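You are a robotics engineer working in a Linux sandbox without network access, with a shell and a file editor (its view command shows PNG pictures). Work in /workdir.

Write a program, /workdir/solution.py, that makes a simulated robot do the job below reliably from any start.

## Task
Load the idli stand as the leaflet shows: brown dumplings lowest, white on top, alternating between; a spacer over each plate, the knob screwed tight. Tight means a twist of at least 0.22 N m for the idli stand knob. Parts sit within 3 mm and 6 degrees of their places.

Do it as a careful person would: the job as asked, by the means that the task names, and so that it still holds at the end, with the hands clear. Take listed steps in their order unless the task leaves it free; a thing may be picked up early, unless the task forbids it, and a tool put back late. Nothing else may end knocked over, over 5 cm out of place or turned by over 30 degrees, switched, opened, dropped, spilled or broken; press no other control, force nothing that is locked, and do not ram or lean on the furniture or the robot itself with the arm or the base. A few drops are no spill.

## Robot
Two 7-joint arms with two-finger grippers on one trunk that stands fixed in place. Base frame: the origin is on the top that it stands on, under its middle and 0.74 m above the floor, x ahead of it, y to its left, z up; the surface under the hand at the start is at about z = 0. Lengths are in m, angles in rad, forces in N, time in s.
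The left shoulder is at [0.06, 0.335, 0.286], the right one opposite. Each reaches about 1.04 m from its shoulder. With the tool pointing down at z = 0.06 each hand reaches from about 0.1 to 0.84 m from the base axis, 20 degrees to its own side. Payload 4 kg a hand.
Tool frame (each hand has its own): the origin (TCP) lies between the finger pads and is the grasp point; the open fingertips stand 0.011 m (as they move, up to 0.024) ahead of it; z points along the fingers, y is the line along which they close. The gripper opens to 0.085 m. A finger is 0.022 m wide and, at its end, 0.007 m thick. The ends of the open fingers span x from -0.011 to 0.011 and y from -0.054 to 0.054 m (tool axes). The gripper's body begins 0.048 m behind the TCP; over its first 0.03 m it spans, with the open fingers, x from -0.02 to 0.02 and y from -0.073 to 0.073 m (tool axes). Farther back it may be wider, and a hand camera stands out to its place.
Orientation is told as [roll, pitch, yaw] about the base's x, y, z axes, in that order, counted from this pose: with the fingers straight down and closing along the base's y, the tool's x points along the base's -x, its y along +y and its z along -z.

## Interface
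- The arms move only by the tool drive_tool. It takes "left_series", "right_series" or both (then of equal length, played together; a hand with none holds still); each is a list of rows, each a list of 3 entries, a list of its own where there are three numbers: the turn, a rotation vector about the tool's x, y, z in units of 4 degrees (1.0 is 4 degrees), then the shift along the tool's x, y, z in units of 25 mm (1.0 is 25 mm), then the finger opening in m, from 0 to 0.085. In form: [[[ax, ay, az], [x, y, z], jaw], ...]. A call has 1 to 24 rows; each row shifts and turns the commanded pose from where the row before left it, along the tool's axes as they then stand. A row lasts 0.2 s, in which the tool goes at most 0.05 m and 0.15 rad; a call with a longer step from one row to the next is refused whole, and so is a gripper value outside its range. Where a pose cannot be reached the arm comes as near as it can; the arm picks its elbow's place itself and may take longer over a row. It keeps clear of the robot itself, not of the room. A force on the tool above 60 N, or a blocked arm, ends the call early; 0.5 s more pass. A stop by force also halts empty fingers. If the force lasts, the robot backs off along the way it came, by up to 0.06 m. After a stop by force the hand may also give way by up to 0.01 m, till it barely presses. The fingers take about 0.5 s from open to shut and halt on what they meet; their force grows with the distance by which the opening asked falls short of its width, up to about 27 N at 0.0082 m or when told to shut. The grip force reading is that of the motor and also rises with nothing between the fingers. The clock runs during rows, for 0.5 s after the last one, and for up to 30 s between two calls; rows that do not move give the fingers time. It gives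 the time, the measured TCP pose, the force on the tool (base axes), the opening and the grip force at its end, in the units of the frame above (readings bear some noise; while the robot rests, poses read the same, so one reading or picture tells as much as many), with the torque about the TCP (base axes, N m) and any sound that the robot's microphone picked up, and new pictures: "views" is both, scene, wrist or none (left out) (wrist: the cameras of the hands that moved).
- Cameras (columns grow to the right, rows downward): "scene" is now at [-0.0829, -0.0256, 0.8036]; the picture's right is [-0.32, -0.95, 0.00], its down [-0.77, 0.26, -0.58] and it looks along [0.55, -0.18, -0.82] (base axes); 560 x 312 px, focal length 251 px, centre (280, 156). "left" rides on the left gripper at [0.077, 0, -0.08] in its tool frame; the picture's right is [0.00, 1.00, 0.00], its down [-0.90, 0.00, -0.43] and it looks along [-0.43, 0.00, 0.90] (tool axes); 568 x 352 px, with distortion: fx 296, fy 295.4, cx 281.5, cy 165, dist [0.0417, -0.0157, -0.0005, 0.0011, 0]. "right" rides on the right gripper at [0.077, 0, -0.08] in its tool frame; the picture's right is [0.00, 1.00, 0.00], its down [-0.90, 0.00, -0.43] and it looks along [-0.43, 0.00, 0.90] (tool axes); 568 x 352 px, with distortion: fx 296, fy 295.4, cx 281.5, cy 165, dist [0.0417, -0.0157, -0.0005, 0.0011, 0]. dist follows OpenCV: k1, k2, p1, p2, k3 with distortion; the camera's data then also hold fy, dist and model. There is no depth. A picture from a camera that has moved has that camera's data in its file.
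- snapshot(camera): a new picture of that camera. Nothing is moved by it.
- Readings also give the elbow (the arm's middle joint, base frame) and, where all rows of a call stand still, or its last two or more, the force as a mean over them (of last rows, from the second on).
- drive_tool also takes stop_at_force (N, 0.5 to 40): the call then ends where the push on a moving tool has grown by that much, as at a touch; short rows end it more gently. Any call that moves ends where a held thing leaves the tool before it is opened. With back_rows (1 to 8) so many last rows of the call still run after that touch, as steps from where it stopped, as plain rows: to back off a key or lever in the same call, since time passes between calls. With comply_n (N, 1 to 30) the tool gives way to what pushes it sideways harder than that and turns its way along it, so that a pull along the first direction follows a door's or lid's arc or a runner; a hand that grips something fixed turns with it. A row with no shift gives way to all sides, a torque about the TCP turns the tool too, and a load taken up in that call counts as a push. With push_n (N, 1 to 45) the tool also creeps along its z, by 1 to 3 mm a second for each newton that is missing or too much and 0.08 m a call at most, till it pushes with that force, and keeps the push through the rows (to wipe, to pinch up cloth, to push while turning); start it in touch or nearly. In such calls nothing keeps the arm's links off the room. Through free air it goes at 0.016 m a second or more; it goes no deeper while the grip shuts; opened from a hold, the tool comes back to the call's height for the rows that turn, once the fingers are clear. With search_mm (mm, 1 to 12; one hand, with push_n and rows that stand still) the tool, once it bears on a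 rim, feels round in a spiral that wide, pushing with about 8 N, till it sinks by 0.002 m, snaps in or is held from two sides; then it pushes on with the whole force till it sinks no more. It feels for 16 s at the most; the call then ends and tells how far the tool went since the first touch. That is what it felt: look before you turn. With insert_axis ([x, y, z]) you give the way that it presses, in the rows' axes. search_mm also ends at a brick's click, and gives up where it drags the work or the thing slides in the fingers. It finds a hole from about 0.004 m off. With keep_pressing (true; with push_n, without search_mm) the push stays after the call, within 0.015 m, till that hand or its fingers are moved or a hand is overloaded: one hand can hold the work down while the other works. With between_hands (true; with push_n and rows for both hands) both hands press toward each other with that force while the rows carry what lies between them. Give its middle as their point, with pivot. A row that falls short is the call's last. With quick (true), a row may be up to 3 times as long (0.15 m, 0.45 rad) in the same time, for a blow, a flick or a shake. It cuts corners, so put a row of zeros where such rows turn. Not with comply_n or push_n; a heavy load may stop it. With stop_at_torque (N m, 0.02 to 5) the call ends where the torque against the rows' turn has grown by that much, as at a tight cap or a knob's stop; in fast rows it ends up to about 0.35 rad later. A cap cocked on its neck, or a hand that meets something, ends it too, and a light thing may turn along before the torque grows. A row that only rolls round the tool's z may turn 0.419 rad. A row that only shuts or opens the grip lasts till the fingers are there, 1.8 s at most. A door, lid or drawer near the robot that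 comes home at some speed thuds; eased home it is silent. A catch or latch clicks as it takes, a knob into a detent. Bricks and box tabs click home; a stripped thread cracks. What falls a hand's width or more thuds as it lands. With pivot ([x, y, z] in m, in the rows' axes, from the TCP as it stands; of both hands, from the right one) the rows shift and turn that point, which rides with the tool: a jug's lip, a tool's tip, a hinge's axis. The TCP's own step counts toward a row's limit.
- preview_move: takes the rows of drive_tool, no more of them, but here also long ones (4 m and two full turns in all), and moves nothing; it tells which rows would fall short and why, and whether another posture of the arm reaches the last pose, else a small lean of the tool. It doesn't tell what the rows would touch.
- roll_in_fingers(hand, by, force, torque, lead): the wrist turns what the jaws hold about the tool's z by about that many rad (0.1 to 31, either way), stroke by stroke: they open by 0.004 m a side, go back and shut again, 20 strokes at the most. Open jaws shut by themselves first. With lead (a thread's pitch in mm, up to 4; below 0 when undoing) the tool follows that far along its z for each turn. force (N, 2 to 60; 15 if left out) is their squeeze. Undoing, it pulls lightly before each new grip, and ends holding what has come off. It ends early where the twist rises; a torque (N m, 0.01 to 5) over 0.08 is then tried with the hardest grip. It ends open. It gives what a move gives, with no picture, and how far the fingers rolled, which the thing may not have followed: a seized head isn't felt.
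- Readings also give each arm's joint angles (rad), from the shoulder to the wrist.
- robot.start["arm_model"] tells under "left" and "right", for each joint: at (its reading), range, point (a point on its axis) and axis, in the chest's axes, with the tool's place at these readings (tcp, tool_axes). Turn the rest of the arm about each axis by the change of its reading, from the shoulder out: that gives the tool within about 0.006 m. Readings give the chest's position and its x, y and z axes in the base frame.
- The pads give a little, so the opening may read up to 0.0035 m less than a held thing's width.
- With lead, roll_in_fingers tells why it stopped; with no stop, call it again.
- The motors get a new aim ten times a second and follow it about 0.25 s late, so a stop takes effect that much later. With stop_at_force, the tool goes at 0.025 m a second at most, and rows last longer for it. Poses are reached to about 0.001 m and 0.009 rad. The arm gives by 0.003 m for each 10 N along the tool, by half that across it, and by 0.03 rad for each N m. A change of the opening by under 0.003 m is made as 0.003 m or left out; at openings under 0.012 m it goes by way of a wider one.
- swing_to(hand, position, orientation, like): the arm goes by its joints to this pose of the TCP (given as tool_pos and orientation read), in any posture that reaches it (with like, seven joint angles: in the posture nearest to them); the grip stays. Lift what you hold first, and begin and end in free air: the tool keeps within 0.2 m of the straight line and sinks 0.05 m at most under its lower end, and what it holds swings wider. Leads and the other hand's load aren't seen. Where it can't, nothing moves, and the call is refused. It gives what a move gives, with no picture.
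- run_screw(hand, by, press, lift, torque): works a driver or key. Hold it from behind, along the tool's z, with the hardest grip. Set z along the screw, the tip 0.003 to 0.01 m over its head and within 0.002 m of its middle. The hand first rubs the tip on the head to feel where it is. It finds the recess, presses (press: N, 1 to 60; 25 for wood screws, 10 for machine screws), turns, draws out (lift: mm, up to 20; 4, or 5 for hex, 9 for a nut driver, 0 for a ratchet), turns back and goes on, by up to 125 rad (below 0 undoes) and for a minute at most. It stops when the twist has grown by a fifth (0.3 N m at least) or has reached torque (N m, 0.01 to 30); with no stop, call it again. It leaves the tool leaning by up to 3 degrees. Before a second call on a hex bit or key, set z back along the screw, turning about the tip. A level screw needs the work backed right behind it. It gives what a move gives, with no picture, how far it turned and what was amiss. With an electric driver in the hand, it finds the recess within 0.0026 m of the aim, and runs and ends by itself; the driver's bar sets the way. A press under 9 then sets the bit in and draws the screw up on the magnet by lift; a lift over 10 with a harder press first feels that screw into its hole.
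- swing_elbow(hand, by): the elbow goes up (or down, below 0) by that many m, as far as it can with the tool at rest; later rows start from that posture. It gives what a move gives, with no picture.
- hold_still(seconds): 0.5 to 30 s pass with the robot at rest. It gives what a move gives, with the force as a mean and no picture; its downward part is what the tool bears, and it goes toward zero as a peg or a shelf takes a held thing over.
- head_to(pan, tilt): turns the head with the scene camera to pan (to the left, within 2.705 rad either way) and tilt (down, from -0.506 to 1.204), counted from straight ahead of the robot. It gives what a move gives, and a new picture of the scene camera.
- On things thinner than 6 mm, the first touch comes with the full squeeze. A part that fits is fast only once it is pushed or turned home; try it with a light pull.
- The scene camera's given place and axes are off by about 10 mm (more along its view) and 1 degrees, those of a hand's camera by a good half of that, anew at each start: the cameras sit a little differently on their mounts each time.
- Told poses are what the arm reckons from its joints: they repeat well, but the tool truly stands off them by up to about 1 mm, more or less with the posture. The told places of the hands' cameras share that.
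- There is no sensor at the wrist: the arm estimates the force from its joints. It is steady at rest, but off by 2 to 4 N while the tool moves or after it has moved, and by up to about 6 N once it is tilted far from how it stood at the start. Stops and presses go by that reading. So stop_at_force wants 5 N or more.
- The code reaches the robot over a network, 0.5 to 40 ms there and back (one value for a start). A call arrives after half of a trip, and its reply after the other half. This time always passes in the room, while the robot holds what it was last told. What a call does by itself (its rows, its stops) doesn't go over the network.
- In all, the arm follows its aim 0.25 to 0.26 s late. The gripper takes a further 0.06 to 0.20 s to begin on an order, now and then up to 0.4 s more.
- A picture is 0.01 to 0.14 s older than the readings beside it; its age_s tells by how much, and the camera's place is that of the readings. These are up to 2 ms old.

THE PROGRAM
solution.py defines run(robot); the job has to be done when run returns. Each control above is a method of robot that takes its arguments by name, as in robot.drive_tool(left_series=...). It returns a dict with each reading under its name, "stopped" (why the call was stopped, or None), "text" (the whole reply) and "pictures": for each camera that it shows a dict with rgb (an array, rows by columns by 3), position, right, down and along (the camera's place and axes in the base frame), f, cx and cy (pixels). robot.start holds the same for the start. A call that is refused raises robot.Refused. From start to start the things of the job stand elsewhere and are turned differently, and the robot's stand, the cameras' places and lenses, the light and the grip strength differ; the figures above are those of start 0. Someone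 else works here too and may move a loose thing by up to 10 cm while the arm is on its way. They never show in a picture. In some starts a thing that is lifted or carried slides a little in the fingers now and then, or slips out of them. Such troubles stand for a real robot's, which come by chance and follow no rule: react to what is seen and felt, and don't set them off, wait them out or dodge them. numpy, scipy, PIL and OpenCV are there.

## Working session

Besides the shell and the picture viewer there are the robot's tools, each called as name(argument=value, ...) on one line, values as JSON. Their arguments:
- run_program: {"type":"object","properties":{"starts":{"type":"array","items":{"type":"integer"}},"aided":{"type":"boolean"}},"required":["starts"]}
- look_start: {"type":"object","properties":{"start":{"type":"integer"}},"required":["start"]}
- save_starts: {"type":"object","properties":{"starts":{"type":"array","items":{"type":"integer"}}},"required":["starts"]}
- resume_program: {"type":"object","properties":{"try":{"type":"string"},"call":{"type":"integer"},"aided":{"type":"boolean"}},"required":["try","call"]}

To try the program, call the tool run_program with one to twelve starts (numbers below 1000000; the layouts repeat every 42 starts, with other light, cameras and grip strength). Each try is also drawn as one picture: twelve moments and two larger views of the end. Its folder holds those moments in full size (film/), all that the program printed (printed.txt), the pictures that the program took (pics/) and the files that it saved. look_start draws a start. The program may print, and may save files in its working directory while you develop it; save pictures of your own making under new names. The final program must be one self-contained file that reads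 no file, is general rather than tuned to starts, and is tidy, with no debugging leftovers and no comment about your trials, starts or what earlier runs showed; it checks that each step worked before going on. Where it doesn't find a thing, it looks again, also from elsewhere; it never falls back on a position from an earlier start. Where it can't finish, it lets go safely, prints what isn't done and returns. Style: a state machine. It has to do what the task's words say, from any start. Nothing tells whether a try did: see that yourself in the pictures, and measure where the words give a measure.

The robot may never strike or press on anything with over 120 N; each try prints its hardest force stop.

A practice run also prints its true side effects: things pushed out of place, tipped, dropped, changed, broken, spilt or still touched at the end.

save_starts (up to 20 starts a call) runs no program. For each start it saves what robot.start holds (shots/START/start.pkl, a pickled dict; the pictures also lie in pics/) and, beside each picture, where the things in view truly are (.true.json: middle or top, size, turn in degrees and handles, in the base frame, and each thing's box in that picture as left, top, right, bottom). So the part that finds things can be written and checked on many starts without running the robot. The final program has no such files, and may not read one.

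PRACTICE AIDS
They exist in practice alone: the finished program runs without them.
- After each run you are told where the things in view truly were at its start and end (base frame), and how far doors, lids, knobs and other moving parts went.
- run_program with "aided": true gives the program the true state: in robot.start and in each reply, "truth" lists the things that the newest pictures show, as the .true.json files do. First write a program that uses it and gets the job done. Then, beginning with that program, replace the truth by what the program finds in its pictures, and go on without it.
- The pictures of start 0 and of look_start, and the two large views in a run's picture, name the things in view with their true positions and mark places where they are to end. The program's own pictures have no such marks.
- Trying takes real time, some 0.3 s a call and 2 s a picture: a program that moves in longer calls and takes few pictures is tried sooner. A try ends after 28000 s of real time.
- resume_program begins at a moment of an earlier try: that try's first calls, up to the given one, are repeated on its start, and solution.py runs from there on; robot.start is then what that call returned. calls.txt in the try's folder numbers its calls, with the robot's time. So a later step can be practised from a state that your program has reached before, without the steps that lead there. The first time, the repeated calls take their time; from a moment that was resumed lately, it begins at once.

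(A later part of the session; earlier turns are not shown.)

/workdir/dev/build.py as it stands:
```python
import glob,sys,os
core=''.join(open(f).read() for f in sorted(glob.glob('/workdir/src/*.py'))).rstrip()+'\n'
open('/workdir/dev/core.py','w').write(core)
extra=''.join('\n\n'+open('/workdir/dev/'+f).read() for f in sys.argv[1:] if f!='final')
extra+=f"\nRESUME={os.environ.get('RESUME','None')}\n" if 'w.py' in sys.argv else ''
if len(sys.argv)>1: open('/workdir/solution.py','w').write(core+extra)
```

```bash
cd /workdir; cat src/h_world.py
```

```text
# ---------------------------------------------------------------- what stands where

HEADINGS = np.arange(36) * 10 * DEG
TRUNK_FOOT, TRUNK_NECK = (0.0, 0.0, 0.056, 0.05), (0.0, 0.0, 0.046, 0.10)
TRUNK_BRACKET = Patch(np.array([-0.028, 0.0, 0.0]), 0.0, np.array([0.208, 0.064]))
BRACKET_BOTTOM, BRACKET_TOP = 0.08, 0.114
MAST_AT, MAST_SLOPE, MAST_RADIUS = 0.031, -0.258, 0.026     # its middle is at x = MAST_AT + MAST_SLOPE * z
HEAD = (-0.11, 0.0, 0.80, 0.14)
CAMERA = np.array([0.077, 0.0, -0.08])
BETWEEN_FINGERS = turn(1, -21 * DEG) @ UP       # lines of sight in the tool frame
PAST_LOAD = [turn(1, -9 * DEG) @ turn(0, side * 30 * DEG) @ UP for side in (-1, 1)]
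PLUMB_WAY = 0.03                                # so much of the way down to a part is always plumb
TIPPING = (-42 * DEG, 66 * DEG)                 # the widest leans near the table
SUPPLY = {PLATE: 3, SPACER: 3, KNOB: 1, BROWN: 6, WHITE: 6}


def opposite(side):
    return SIDES[1 - SIDES.index(side)]


@dataclass
class Transfer:
    """One way to take a part and put it somewhere else."""
    cost: float
    side: str
    part: Thing
    goal: Thing
    pick_heading: float
    pick_lean: float
    place_lean: float
    pick_joints: np.ndarray
    place_joints: np.ndarray


class World:
    """The program's picture of the table, and the planning that rests on it."""

    def __init__(self, arms):
        self.arms = arms
        self.table = self.leaflet = self.tray = self.stand = None
        self.loose = []         # parts that lie about
        self.stack = []         # parts that are on the stand
        self.parked = {}        # side: joint angles at which that arm waits
        self.fallen = False     # whether a part may have fallen
        self.mirages = []       # what looked like a fallen part, and was none

    def things(self):
        return self.loose + self.stack + ([self.stand] if self.stand else [])

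    def mounted(self):
        """The stand and all that is on it, in its place or not."""
        return [self.stand, *self.stack, *filter(self.on_stand, self.loose)] if self.stand else []

    def top(self):
        """The highest plate on the stand, or the bare stand."""
        return next((part for part in reversed(self.mounted()) if part.kind is PLATE), self.stand)

    def lacking(self, kind):
        return SUPPLY[kind] - sum(part.kind is kind for part in self.loose + self.stack)

    def on_stand(self, part):
        return part.kind is not STAND and part.bottom > 0.015

    def plate_under(self, part):
        """The plate that a small part lies on or over, or None."""
        plates = [plate for plate in [self.top()] + self.loose if plate and plate.kind is PLATE and part.kind.rests]
        return next((plate for plate in plates
                     if gap(part.middle, plate.at) < PLATE.radius - 0.006 and part.middle[2] > plate.at[2]), None)

    def overhung(self, part):
        """Whether a part lies so close to the stand that it could not be lifted past the plates."""
        return (self.top().kind is PLATE and part is not self.stand and not self.on_stand(part)
                and gap(part.middle, self.stand.at) < PLATE.radius + part.kind.radius)

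    def ground(self, point):
        """The height of the table or the tray at a point."""
        return TRAY_FLOOR if point is not None and self.tray and self.tray.inset(point) > 0 else 0.0

    def floor(self, part):
        """The height of what a fallen part would lie on."""
        plate = self.plate_under(part)
        if plate is None:
            return self.ground(part.middle)
        in_well = min(gap(part.middle, well_of(plate, index)) for index in range(4)) < 0.012
        return plate.at[2] + (WELL_FLOOR if in_well else PLATE_FACE)

    def deck(self, part):
        """The height that the fingers stay above beside a part."""
        if part.kind is STAND:
            return max(other.at[2] + other.kind.height for other in self.mounted()) + 0.0015
        plate = self.plate_under(part)
        return (plate.at[2] + PLATE_FACE if plate else part.bottom) + 0.0025

    # ------------------------------------------------------------ keeping up to date

    def discover_stand(self, view):
        """Takes the best sighting of a bare stand, if it is plain enough not to be a half-hidden plate."""
        plates = [part for part in self.loose if part.kind is PLATE]
        sightings = [s for s in spot(view, STAND, lambda _: 0.0) if s.shown > 0.7 and self.table.inset(s.thing.at) > 0
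                     and all(gap(s.thing.at, plate.at) > PLATE.radius for plate in plates)]
        sighting = max(sightings, key=lambda s: s.shown * s.support, default=None)
        self.stand = sighting and sighting.thing
        return sighting

    def follow_stand(self, view, new_plate=None, slack=0.0):
        """Finds the stand, its top plate or one just put on; the stack follows a shift of more than `slack`."""
        top = new_plate or self.top()
        if top is None:
            return self.discover_stand(view)
        sighting = find_near(view, top, STACKED if top.kind is PLATE else STANDING, lambda s: in_place(s, top),
                             [part for part in self.loose if part.kind is PLATE and not self.on_stand(part)])
        if sighting is None:
            return None
        if gap(sighting.thing.at, top.at) >= (slack if view.trusted and sighting.shown > 0.5 else 0.012):
            self.shift_stand(top.at, sighting.thing.at,
                             sighting.thing.yaw - top.yaw if sighting.holes and not new_plate else 0.0)
        return sighting

    def shift_stand(self, old, new, angle=0.0):
        """Takes the stand and all that is on it from one point to another, turning it about that point."""
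        old, new, spin = at_height(old, 0), at_height(new, 0), turn(2, angle)
        for part in self.mounted():
            part.at, part.axes = new + spin @ (part.at - old), spin @ part.axes

    def observe(self, view):
        """Brings everything up to date with a picture taken by an empty hand."""
        x, y = self.leaflet.size / 2 + 0.004
        view.cover(self.leaflet.world([(a, b, z) for a in np.linspace(-x, x, 9) for b, z in (
            (-y, 0), (y, 0), (LEAFLET_LEAN / 2 - y, LEAFLET_HEIGHT / 2), (LEAFLET_LEAN - y, LEAFLET_HEIGHT))]))
        sighting = self.follow_stand(view)
        if self.stand:
            cover_rod(view, self.stand)
            if sighting and self.top().kind is PLATE:
                self.find_fallen(view, self.top())
            for part in self.stack + [self.stand]:
                view.cover(part.place(part.skin(24)))
        missed = [part for part in self.loose if not self.refit(view, part) and plainly_shows(view, part)]
        for kind, count in SUPPLY.items():
            if sum(part.kind is kind for part in self.stack) < count:
                self.loose += [Thing(kind, s.thing.at, s.thing.axes, self.fallen and bool(kind.rests))
                               for s in spot(view, kind, self.ground)
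                               if (kind is PLATE or s.shown > 0.7 and not self.plate_under(s.thing))
                               and self.is_new(view, s.thing)]
        for part in missed:
            part.credit -= 1
            if part.credit < 0 or self.lacking(part.kind) < 0:
                self.loose.remove(part)
        self.find_fallen(view)

    def refit(self, view, part):
        """Corrects a loose part's place by a picture; False if the picture does not bear it out."""
        if self.on_stand(part) or part.upset or not view.shows(view.project(part.middle)):
            return True
        sighting = fit(view, part, reach=0.005 if view.trusted else 0.012)
        if confirmed(sighting):
            part.credit = min(part.credit + 1, 2)
            if view.trusted and sighting.shown > 0.55:
                part.at, part.axes = sighting.thing.at, sighting.thing.axes
        return confirmed(sighting)

    def is_new(self, view, part):
        """Whether a part seen fairly from above is none of the known things, and lies where a part can lie."""
        known = self.loose + [other for other in self.mirages if other.kind is part.kind]
        if self.on_stand(part):
            known += [other for other in self.stack if other.at[2] >= self.top().at[2]]
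        on_rim = part.kind is BROWN and not self.on_stand(part) and -0.009 < self.tray.inset(part.middle) < 0.013
        return (self.table.inset(part.at) > 0 and gap(part.at, TRUNK_FOOT) > TRUNK_FOOT[2] + 0.01 and not on_rim
                and gap(view.origin, part.at) < 1.5 * (view.origin - part.at) @ UP
                and all(gap(part.middle, other.middle) > 0.024 for other in known))

    def find_fallen(self, view, plate=None):
        """Notes missing parts however they lie: on the given plate of the stand, or else round the stand."""
        for kind in SUPPLY:
            if not (self.fallen and kind.rests and self.lacking(kind) > 0):
                continue
            z = plate.at[2] + WELL_FLOOR if plate else 0.0
            wells = [view.project(well_of(plate, index) + kind.waist * UP) for index in range(4 if plate else 0)]
            for pixel in blobs(view, kind, z) + [pixel for pixel in wells if coloured_like(view, kind, pixel, z)]:
                floor = self.floor(resting(kind, view.onto([pixel], z + kind.waist)[0], z))
                guess = resting(kind, view.onto([pixel], floor + kind.waist)[0], floor)
                part = abs(floor - z) < 0.015 and self.is_new(view, guess) and attitude([view], guess)
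                if part and self.is_new(view, part):
                    self.loose.append(Thing(kind, at_height(part.middle, floor), doubt=True))

    # ------------------------------------------------------------ obstacles

    def obstacles(self, other_arm=None, without=()):
        """Everything but the given things; `other_arm` is the (side, joints) of the resting arm."""
        found = Obstacles()
        found.posts += [TRUNK_FOOT, TRUNK_NECK]
        found.balls.append(HEAD)
        found.add_box(TRUNK_BRACKET, BRACKET_TOP, 0.0, bottom=BRACKET_BOTTOM)
        found.add_solid(Patch(np.zeros(3), 0.0, np.zeros(2)), [
            (normal, (MAST_AT, 0, 0)) for normal in ((1, 0, -MAST_SLOPE), (-1, 0, MAST_SLOPE), (0, 1, 0), (0, -1, 0))],
            MAST_RADIUS)
        shoulders = self.table.local([arm.shoulder for arm in self.arms.values()])
        for normal, edge in (((0, 1, 0), self.table.size[1] / 2 - 0.01), ((1, 0, 0), self.table.size[0] / 2 + 0.02),
                             ((-1, 0, 0), self.table.size[0] / 2 + 0.02)):
            wall = np.multiply(normal, max(edge, (shoulders @ normal).max() + 0.11))
            found.add_solid(self.table, [(np.negative(normal), wall)], 0.0)
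        nestling = any(self.leaflet.inset(part.middle) > -0.025 for part in without)    # the fingers have to go close
        found.add_box(self.leaflet, LEAFLET_HEIGHT, -0.003 if nestling else 0.006 if self.stand else 0.025,
                      LEAFLET_LEAN)
        if self.stand is None:
            found.add_box(self.table, ROD_TOP, 0.0)
        if self.tray:
            found.add_box(self.tray, TRAY_FLOOR, 0.0)
            for axis in (0, 1):
                for sign in (-1, 1):
                    size, middle = self.tray.size.copy(), np.zeros(3)
                    size[axis], middle[axis] = 0.008, sign * (size[axis] / 2 - 0.004)
                    found.add_box(Patch(self.tray.world(middle), self.tray.heading, size), TRAY_RIM, 0.0)
        for thing in self.things():
            if thing not in without:
                found.posts += thing.posts()
        if other_arm:
            arm = self.arms[other_arm[0]]
            found.posts += own_column(arm)
            position, axes, elbow, wrist = arm.forward(other_arm[1])
            coarse = np.array([(0.01, 0, z, 0.085) for z in (-0.04, -0.11, -0.18, -0.25)])
            found.balls += list(np.vstack([arm.link_balls(elbow, wrist), carried(coarse, position, axes)])
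                                + [0, 0, 0, 0.02])
        return found

    def around(self, side, without=()):
        """The obstacles for one arm while the other one is parked."""
        other = opposite(side)
        return self.obstacles((other, self.parked[other]), without)

    def choose_parking(self):
        """Folds each arm high over its base, turned as far outward as the walls allow."""
        obstacles = self.obstacles()
        for side, arm in self.arms.items():
            outward = np.sign(arm.shoulder[1]) * np.arange(-0.3, 1.21, 0.1)
            joints = np.array([(pan, lift, 0, 1.55 - lift, 0, 1.6, 0)
                               for pan in outward for lift in (-0.15, 0.05, -0.35)]) * arm.sign
            room = arm_clearance(arm, obstacles, joints, hand_balls(0.085))
            away = joints[:, 0] * arm.sign[0] * np.sign(arm.shoulder[1])
            self.parked[side] = joints[np.argmax(np.minimum(room, 0.08) + 0.02 * away - 0.01 * joints[:, 1])]

    def free_spots(self, part, near, count):
        """Some places with room for this part, the nearest to a point first; for a dumpling, the tray's first."""
        points = level_grid(near, 0.6, 0.025).reshape(-1, 3)
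        radius = part.kind.radius + 0.05
        obstacles = self.obstacles(without=[part])
        obstacles.posts += [post for arm in self.arms.values() for post in own_column(arm)]
        obstacles.posts.append((*self.stand.at[:2], PLATE.radius + 0.06, ROD_TOP))
        rims = points[:, None] + np.vstack([ring(radius - 0.01, 0.012, 16), ring(radius / 2, 0.012, 8)])
        free = obstacles.clearance(np.concatenate([rims, np.full(rims.shape[:2] + (1,), 0.01)], -1)) > 0
        free &= self.table.inset(points) > radius + 0.03
        others = np.array([thing.middle for thing in self.things() if thing is not part])
        on_tray = (self.tray.inset(points) > 0.035) & (part.kind in DUMPLINGS) & (
            np.linalg.norm((points[:, None] - others)[..., :2], axis=-1).min(1) > 0.055)
        points[on_tray, 2] = TRAY_FLOOR
        order = np.argsort(np.linalg.norm(points - at_height(near, 0), axis=1) - on_tray)
        spots = []
        for point in points[order[(free | on_tray)[order]]]:
            if len(spots) < count and all(gap(point, other) > 0.06 for other in spots):
                spots.append(point)
        return spots

    # ------------------------------------------------------------ planning

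    def viewpoints(self, side, point, distance, leans, sight=BETWEEN_FINGERS, balls=None):
        """(cost, joints) of the postures from which a hand's camera has a point on a given line of sight."""
        options, obstacles = [], self.around(side)
        for lean in np.multiply(leans, DEG):
            axes = tool_axes(HEADINGS, lean)
            positions = point - axes @ (CAMERA + distance * sight)
            rated = postures(self.arms[side], obstacles, positions[:, None], axes,
                             hand_balls(0.085) if balls is None else balls, room=0.025)
            slant = np.arccos(np.clip(-UP @ axes[0] @ sight, -1, 1))
            options += [(cost + 2 * slant, joints) for cost, joints
                        in zip(rated.cost.ravel(), rated.joints.reshape(-1, 7)) if np.isfinite(cost)]
        return options

    def in_sight(self, side, joints, part):
        """Whether nothing stands between a part and a hand's camera in this posture."""
        position, axes = self.arms[side].forward(joints)[:2]
        line = np.linspace(part.middle, position + axes @ CAMERA, 20)[3:]
        return self.obstacles(without=[part]).clearance(np.c_[line, np.full(len(line), 0.008)]) > 0

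    def hover(self, part):
        """From the grip on a part to where the hand stands first: above it, and clear of the trunk's bracket."""
        if self.on_stand(part):
            return max(ROD_TOP + 0.025 - part.at[2], 0.07) * UP
        return 0.09 * UP + 0.05 * flat(bearing((0, 0), part.at)) * (TRUNK_BRACKET.inset(part.at) > -0.045)

    def grip(self, part, heading, lean):
        """Where the TCP goes to hold a part: a toppled one by its middle, and clear of what it lies on."""
        kind = part.kind
        if part.upset:
            point = part.middle - tool_axes(heading, lean)[..., 2] * (fingertip(kind.width) - 0.3 * kind.radius)
        else:
            point = part.at + grip_offset(kind, heading, lean)
        point[..., 2] = np.maximum(point[..., 2], self.deck(part) + finger_drop(kind, lean))
        return point

    def approaches(self, side, part, lean, headings, obstacles):
        """Rates the ways down to the grip on a part."""
        rises = np.vstack([np.zeros(3), np.linspace(PLUMB_WAY * UP, self.hover(part), 4)])
        return postures(self.arms[side], obstacles, self.grip(part, headings, lean)[:, None] + rises,
                        tool_axes(headings, lean), hand_balls(part.kind.clear))

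    def keyed(self, goal):
        """Whether it matters how the part is turned at this goal."""
        return goal.kind is PLATE and self.on_stand(goal) and goal.at[2] > COLLAR_TOP + TIER / 2

    def has_room_at(self, point):
        """Whether the stand, as far as it is loaded, could be put at this point."""
        radius = PLATE.radius if self.stack else STAND.radius
        return (self.tray.inset(point) < -STAND.radius - 0.006 and self.leaflet.inset(point) < -PLATE.radius
                and self.table.inset(point) > PLATE.radius
                and all(gap(point, part.middle) > radius + part.kind.radius + 0.004 for part in self.loose))

    def stand_can_go(self, shift):
        """Whether there is room for the stand after this shift, and on its way there."""
        length = np.linalg.norm(shift)
        return all(self.has_room_at(self.stand.at + shift * way / length)
                   for way in [*np.arange(0.05, length, 0.02), length])

    def within_reach(self, goal):
        """Whether a hand could get at a goal on the stand, were the stand's load not in its way."""
        return any(self.approaches(side, goal, lean, HEADINGS[::2], self.around(side, self.mounted())).cost.min() < 7
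                   for lean in np.multiply(goal.kind.leans, DEG) for side in SIDES)

    def can_build_at(self, point, ease):
        """Whether a hand could stand plumb over a stand at this point, to screw the knob on."""
        knob = Thing(KNOB, at_height(point, ROD_TOP))
        return any(self.approaches(side, knob, 0.0, HEADINGS[::3], self.around(side, self.mounted())).cost.min() < ease
                   for side in SIDES)

    def stays_in_reach(self, part):
        """Whether a part could still be taken with all plates on the stand."""
        if gap(part.at, self.stand.at) > 0.17:
            return True
        for side in SIDES:
            obstacles = self.around(side, [part])
            obstacles.posts.append((*self.stand.at[:2], PLATE.radius, ROD_TOP - 0.015))
            for lean in np.multiply(part.kind.leans[:1 if part.kind is KNOB else 4], DEG):
                if self.approaches(side, part, lean, HEADINGS, obstacles).cost.min() < 3:
                    return True
        return False

    def transfers(self, part, goal, joints, without=()):
        """The ways to bring a part to a goal, the best first; `joints` is how the arms stand."""
        if self.overhung(part):
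            return []
        options = []
        shift = goal.yaw - part.yaw if self.keyed(goal) else 0.0
        leans = (0,) if part.kind is KNOB and self.on_stand(goal) else part.kind.leans
        for side in SIDES:
            obstacles = self.around(side, [part, *without])
            for rank, lean in enumerate(np.multiply(leans, DEG)):
                if options and 0.25 * rank > min(option.cost for option in options):
                    break
                pick = self.approaches(side, part, lean, HEADINGS, obstacles)
                if not np.isfinite(pick.cost).any():
                    continue
                place = self.approaches(side, goal, lean, HEADINGS + shift, obstacles)
                first, second = pick.joints.reshape(-1, 7), place.joints.reshape(-1, 7)
                total = (0.25 * rank + pick.cost.reshape(-1, 1) + place.cost.reshape(1, -1)
                         + 0.1 * travel_cost(first, joints[side])[:, None]
                         + 0.3 * travel_cost(first[:, None], second[None]))
                total = finite(total)
                steps = np.arange(len(first)) // 2
                if self.keyed(goal):
                    total[(steps[:, None] - steps) % (len(HEADINGS) // 4) != 0] = np.inf
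                if part.kind is STAND:      # it is moved in a straight line, without a turn
                    total[~np.eye(len(total), dtype=bool)] = np.inf
                for i in np.argsort(total.min(1))[:3]:
                    j = total[i].argmin()
                    if np.isfinite(total[i, j]):
                        options.append(Transfer(total[i, j], side, part, goal, HEADINGS[steps[i]],
                                                lean, lean, first[i], second[j]))
        return sorted(options, key=attrgetter("cost"))

    def turnings(self, part, joints):
        """The ways to put a toppled part on a free spot, the best first.

        Where the fingers can shut across its axis, the wrist tips it toward upright on the way.
        """
        if self.overhung(part):
            return []
        options, pointing = [], bearing((0, 0), part.axes[:, 2])
        goals = [Thing(part.kind, point, doubt=True) for point in self.free_spots(part, part.middle, 14)]
        skews = np.array([0, -15, 15, -35, 35, -55, 55, -72, 72, 90]) * DEG
        tips = part.tilt * ((np.abs(skews) < 40 * DEG) | (part.tilt > 150 * DEG))
        for side in SIDES:
            obstacles, picks = self.around(side, [part]), []
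            for way, lean in product((1, -1), np.linspace(*TIPPING, 10)):
                headings = pointing + skews + np.pi * (way < 0)
                rated = self.approaches(side, part, lean, headings, obstacles)
                after = np.clip(lean + way * tips, *TIPPING)
                costs = rated.cost + (4 * np.maximum(part.tilt - np.abs(after - lean) - 10 * DEG, 0)
                                      + 3 * np.sin(part.tilt) * np.abs(skews))[:, None]
                i, flip = np.unravel_index(costs.argmin(), costs.shape)
                if np.isfinite(costs[i, flip]):
                    picks.append((costs[i, flip], headings[i], lean, after[i], rated.joints[i, flip]))
            for (cost, heading, lean, after, first), goal in product(sorted(picks, key=itemgetter(0))[:4], goals):
                rated = self.approaches(side, goal, after, HEADINGS[::2], obstacles)
                total = finite(rated.cost + 0.3 * travel_cost(rated.joints, first))
                if np.isfinite(total.min()):
                    whole = cost + total.min() + 0.1 * travel_cost(first, joints[side])
                    options.append(Transfer(whole, side, part, goal, heading, lean, after,
                                            first, rated.joints.reshape(-1, 7)[total.argmin()]))
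        return sorted(options, key=attrgetter("cost"))


def cover_rod(view, stand):
    view.cover(stand.place(np.vstack([ring(ROD_RADIUS + 0.001, z, 12) for z in (COLLAR_TOP, ROD_TOP)])))


def plainly_shows(view, part):
    """Whether a picture would have to show the part if it were there."""
    shown = view.shows(view.project(part.place(1.15 * part.skin(12)))).mean()
    return (view.scale_at(part.middle) > 650 and (view.origin - part.middle) @ UP > gap(view.origin, part.at)
            and shown > (0.7 if part.kind is PLATE else 0.9))
```

```bash
cd /workdir/dev && ./py build.py w.py && wc -l ../solution.py && ls /workdir | head -50 && cat w.py
```

```text
2808 ../solution.py
dev
pics
runs
shots
solution.py
src
start0
import pickle as _pk, time as _tm, traceback as _tb
_KINDS={'idli stand foot':STAND,'idli plate':PLATE,'brass spacer':SPACER,'ragi dumpling':BROWN,'rice dumpling':WHITE,'idli stand knob':KNOB}
def _thing(t):
    k=_KINDS[t['name']]; th=Thing(k,at_height(t['centre'],0 if k is STAND else t['centre'][2]-k.height/2),turn(2,np.radians(t['yaw']))); th.raw=t; return th

Job.done=property(lambda s:len(s.placed),lambda s,n:setattr(s,'placed',dict(zip(RECIPE[:n],s.world.stack))))
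def run(robot):
    np.set_printoptions(precision=1,suppress=True,linewidth=200)
    log=open('log.txt','w',buffering=1); looks=[]; G={'truth':[],'state':'','calls':0}; t0=_tm.time()
    def L(*a): print(*a,file=log)
    def mm(v): return (np.asarray(v)*1e3).round(1)
    def err(th):
        c=[t for t in G['truth'] if t.kind is th.kind]
        if not c: return 'n/a'
        t=min(c,key=lambda t:np.linalg.norm(t.at-th.at))
        return f"{mm(th.at-t.at)}"+(f" yaw{wrap(th.yaw-t.yaw,np.pi/2)/DEG:.1f}" if th.kind is PLATE else '')+f" tilt{th.tilt/DEG:.0f}/{t.raw['tilt']}"
    class R:
        Refused=robot.Refused; start=robot.start
        def __getattr__(s,name):
            def f(**kw):
                r=getattr(robot,name)(**kw); G['calls']+=1
                if r.get('truth') is not None: G['truth']=[_thing(t) for t in r['truth'] if t['name'] in _KINDS]; G['raw']=r['truth']
                x=[l[:100] for l in r.get('text','').split('\n') if 'heard' in l or 'went since' in l]
                if name=='swing_to' and np.linalg.norm(np.array(r[kw['hand']+'_tool_pos'])-kw['position'])>0.004: L('     swing off',G['calls'],mm(np.array(r[kw['hand']+'_tool_pos'])-kw['position']),np.round(kw['like'],2).tolist(),r[kw['hand']+'_joint angles'])
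                if r.get('stopped') or x:
                    h=job.hand; L('     *',G['calls'],name,(r.get('stopped') or '')[:75],x or '',mm(r[h.side+'_tool_pos']),'F',r[h.side+'_ft_force'],'Tz',r[h.side+'_wrist_torque'][2],'w',r[h.side+'_width'],r[h.side+'_grasp_force'])
                return r
            return f
    job=Job(R()); W=job.world
    _look=Hand.look
    def look(h):
        v=_look(h); looks.append(dict(pic=v.picture,pose=h.pose,width=h.width,side=h.side,mount=h.mount,truth=G.get('raw'),state=G['state'],done=job.done,hidden=cv2.imencode('.png',v.hidden)[1],
            load=h.load and (h.load.kind.name,h.load.at.copy(),h.load.axes.copy()),things=[(t.kind.name,t.at.copy(),t.axes.copy(),t in W.stack) for t in W.things()]))
        looks[-1]['pic']=dict(v.picture,rgb=cv2.imencode('.png',v.rgb)[1]); return v
    Hand.look=look
    _cl=Job.check_load
    def cl(s,v):
        a=s.hand.held; ok=_cl(s,v); L('   load',len(looks)-1,ok,'before',err(a),'after',err(s.hand.held),'w',s.hand.width,s.hand.reading('grasp_force')); return ok
    Job.check_load=cl
    _cal=globals()['measure_mount']
    def cal(v,s,p):
        m,sc=_cal(v,s,p); L('   mount',(m[:3]/DEG).round(2).tolist(),mm(m[3:]),'scatter %.2f'%sc,[len(x.holes) for x in s]); return m,sc
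    globals()['measure_mount']=cal
    _th=Job.take_hold
    def th(h,k,*a):
        if job.plan and G['state']=='pick': L('   part err',err(job.plan.part))
        _th(h,k,*a); L('   hold',h.width,h.reading('grasp_force'))
    Job.take_hold=staticmethod(th)
    _lg=job.let_go
    def lg(o):
        if G['state']=='fill':
            T=[t for t in G['truth'] if t.kind is PLATE and abs(t.at[2]-W.top().at[2])<0.004]
            if T: G['well']=min((well_of(T[0],i) for i in range(4)),key=lambda w:gap(w,job.goal().at))
        _lg(o)
    job.let_go=lg
    _sg=job.sight_goal
    def sg(v):
        s=_sg(v)
        if s and s.thing.kind in DUMPLINGS: L('   seen off',mm(s.thing.at-job.goal().at)[:2],'%.1f'%(gap(s.thing.at,job.goal().at)*1e3),'sup %.2f shown %.2f pleats %.2f'%(s.support,s.shown,pleats(v,s.thing)))
        return s
    job.sight_goal=sg
    _fit=fit
    def ft(v,g,*a,**k):
        s=_fit(v,g,*a,**k)
        if G['state']=='review' and g.kind in DUMPLINGS:
            D=[d for d in G['truth'] if d.kind is g.kind and np.linalg.norm(d.at-g.at)<0.012]; P=[q for q in G['truth'] if q.kind is PLATE and abs(q.at[2]-W.top().at[2])<0.004]
            L('   rev',len(looks)-1,g.kind.name[:5],s and '%.1f sup %.2f shown %.2f'%(gap(s.thing.at,g.at)*1e3,s.support,s.shown),in_place(s,g),'TRUE %.1f tilt %s'%(min(gap(D[0].at,well_of(P[0],i)) for i in range(4))*1e3,D[0].raw['tilt']) if D and P else '')
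        return s
    globals()['fit']=ft
    _roll=Hand.roll
    def rl(h,a,step=0.4,**o):
        z=h.pose[0][2]; f=h.bears; j=h.joints[6]; s=_roll(h,a,step,**o)
        if 'stop_at_torque' in o: L('   stroke %.2f of %.2f step %.2f'%(abs(h.joints[6]-j),a,step),s,'z %.1f -> %.1f F %.1f -> %.1f Tz %.2f'%(z*1e3,h.pose[0][2]*1e3,f,h.bears,h.reading('wrist_torque')[2]),h.width,h.reading('grasp_force'))
        return s
    Hand.roll=rl
    _ta=Hand.twist_after; TW=[]
    def flush():
        if TW:
            z=np.mean([t for a,t in TW[:10]]); r=[round(float(t-z),2) for a,t in TW[10:]]
            job.rig.robot.snapshot(camera=job.hand.side); T=G['truth']
            L('   twist zero %.2f step %s n %d mean %.2f'%(z,TW[-1][0],len(r),np.mean(r or [0])),r[-9:],'F %.0f z %.1f'%(job.hand.bears,job.hand.pose[0][2]*1e3),'plate',[t.raw['yaw'] for t in T if t.kind is PLATE and t.at[2]>0.1],'knob',[t.raw['yaw'] for t in T if t.kind is KNOB]); TW.clear()
    def ta(h,a): t=_ta(h,a); TW.append((a,t)); return t
    Hand.twist_after=ta
    _wb=job.wind_back
    def wb(): flush(); _wb()
    job.wind_back=wb
    _tg=job.tighten
    def tg():
        try: return _tg()
        finally: flush()
    job.tighten=tg
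    def wrapstate(name):
        f=getattr(job,name)
        def g():
            G['state']=name; mir=len(W.mirages); n=len(looks); c=G['calls']
            if _tm.time()-t0>2700: raise RuntimeError('watchdog')
            try: r=f()
            except Trouble as e: L(f'{name} [{c}] looks {n}-{len(looks)-1} TROUBLE {e}',[(t.kind.name,mm(t.at).tolist(),t.raw['tilt']) for t in G['truth'] if t.raw['tilt']>2]); raise
            p=job.plan; x=''
            if name=='choose' and p: x=f'#{job.done} {p.part.kind.name} {p.side} lean {p.pick_lean/DEG:.0f}/{p.place_lean/DEG:.0f} cost {p.cost:.1f} from {mm(p.part.at)} to {mm(p.goal.at)} -> {r.name}'
            if name in('aim','carry','locate') and W.stand: x='top err '+err(W.top())
            if name=='inspect' and len(W.mirages)>mir: t=W.mirages[-1]; x=f'dismissed {t.kind.name} {mm(t.middle)} '+err(t)
            elif name=='inspect': t=W.loose[-1]; x=f'{t.kind.name} {mm(t.middle)} '+err(Thing(t.kind,t.middle-t.kind.waist*UP,t.axes))
            if name=='screw': x='2nd top err '+err(W.top())
            if name=='thread': x='plate/spacer '+str(mm(job.hand.pose[0]))
            if name=='check' and r is State.CHOOSE and W.stack:
                t=W.stack[-1]; x='goal-truth '+err(t)+' top '+err(W.top())
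                D=[d for d in G['truth'] if d.kind is t.kind and np.linalg.norm(d.at-t.at)<0.012]
                P=[q for q in G['truth'] if q.kind is PLATE and abs(q.at[2]-W.top().at[2])<0.004]
                if t.kind in DUMPLINGS and D and P: x+=f" INWELL {min(gap(D[0].at,well_of(P[0],i)) for i in range(4))*1e3:.1f}" 
            if name=='survey': x=f'table {mm(W.table.centre)} {W.table.heading/DEG:.0f} leaflet {mm(W.leaflet.centre)} tray {mm(W.tray.centre)} {W.tray.heading/DEG:.0f}'
            if name=='search': x=f'lacking {[W.lacking(k) for k in SUPPLY]}'
            if x or name not in('pick','set_down','fill'): L(f'{name} [{c}] looks {n}-{len(looks)-1} t{job.rig.state["t"]:.0f} r{_tm.time()-t0:.0f}',x)
            return r
        setattr(job,name,g)
    for st in State:
        if st is not State.END: wrapstate(st.name.lower())
    if RESUME:
        import re
        run_,i,first,side,*more=RESUME; ls=_pk.load(open(f'/workdir/runs/{run_}/looks.pkl','rb')); l=ls[i]
        t=[x for x in open(f'/workdir/runs/{run_}/log.txt') if x.startswith('survey') and 'table' in x][-1]; log.write(t)
        n=[float(x) for x in re.findall(r'-?\d+\.?\d*',t.split('table')[1])]
        W.table=Patch(np.array(n[:3])/1e3,n[3]*DEG,TABLE_SIZE); W.leaflet=Patch(np.array(n[4:7])/1e3,n[3]*DEG,np.array([LEAFLET_WIDTH,LEAFLET_DEPTH])); W.tray=Patch(np.array(n[7:10])/1e3,n[10]*DEG,TRAY_SIZE)
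        W.choose_parking(); KK={k.name:k for k in(PLATE,SPACER,KNOB,BROWN,WHITE,STAND)}
        for nme,a,x,stk in l['things']:
            t=Thing(KK[nme],a,x,credit=2)
            if t.kind is STAND: W.stand=t
            else: (W.stack if stk else W.loose).append(t)
        for q in ls[:i+1]: job.rig.hands[q['side']].mount=q['mount']
        job.done=len(W.stack); job.hand=job.rig.hands[side]; job.unsure=first=='CHECK'
        def begin():
            for code in more: exec(code,dict(globals(),job=job,W=W,L=L,G=G,mm=mm))
            return State[first]
        job.survey=begin
    try: job.run()
    except Exception: print(_tb.format_exc()[-900:]); L(_tb.format_exc())
    finally: _pk.dump(looks,open('looks.pkl','wb'))
    print('tilted',[(t.kind.name,mm(t.at).tolist(),t.raw['tilt']) for t in G['truth'] if t.raw['tilt']>2])
    print('done',job.done,'troubles',job.troubles,'real',round(_tm.time()-t0))
```

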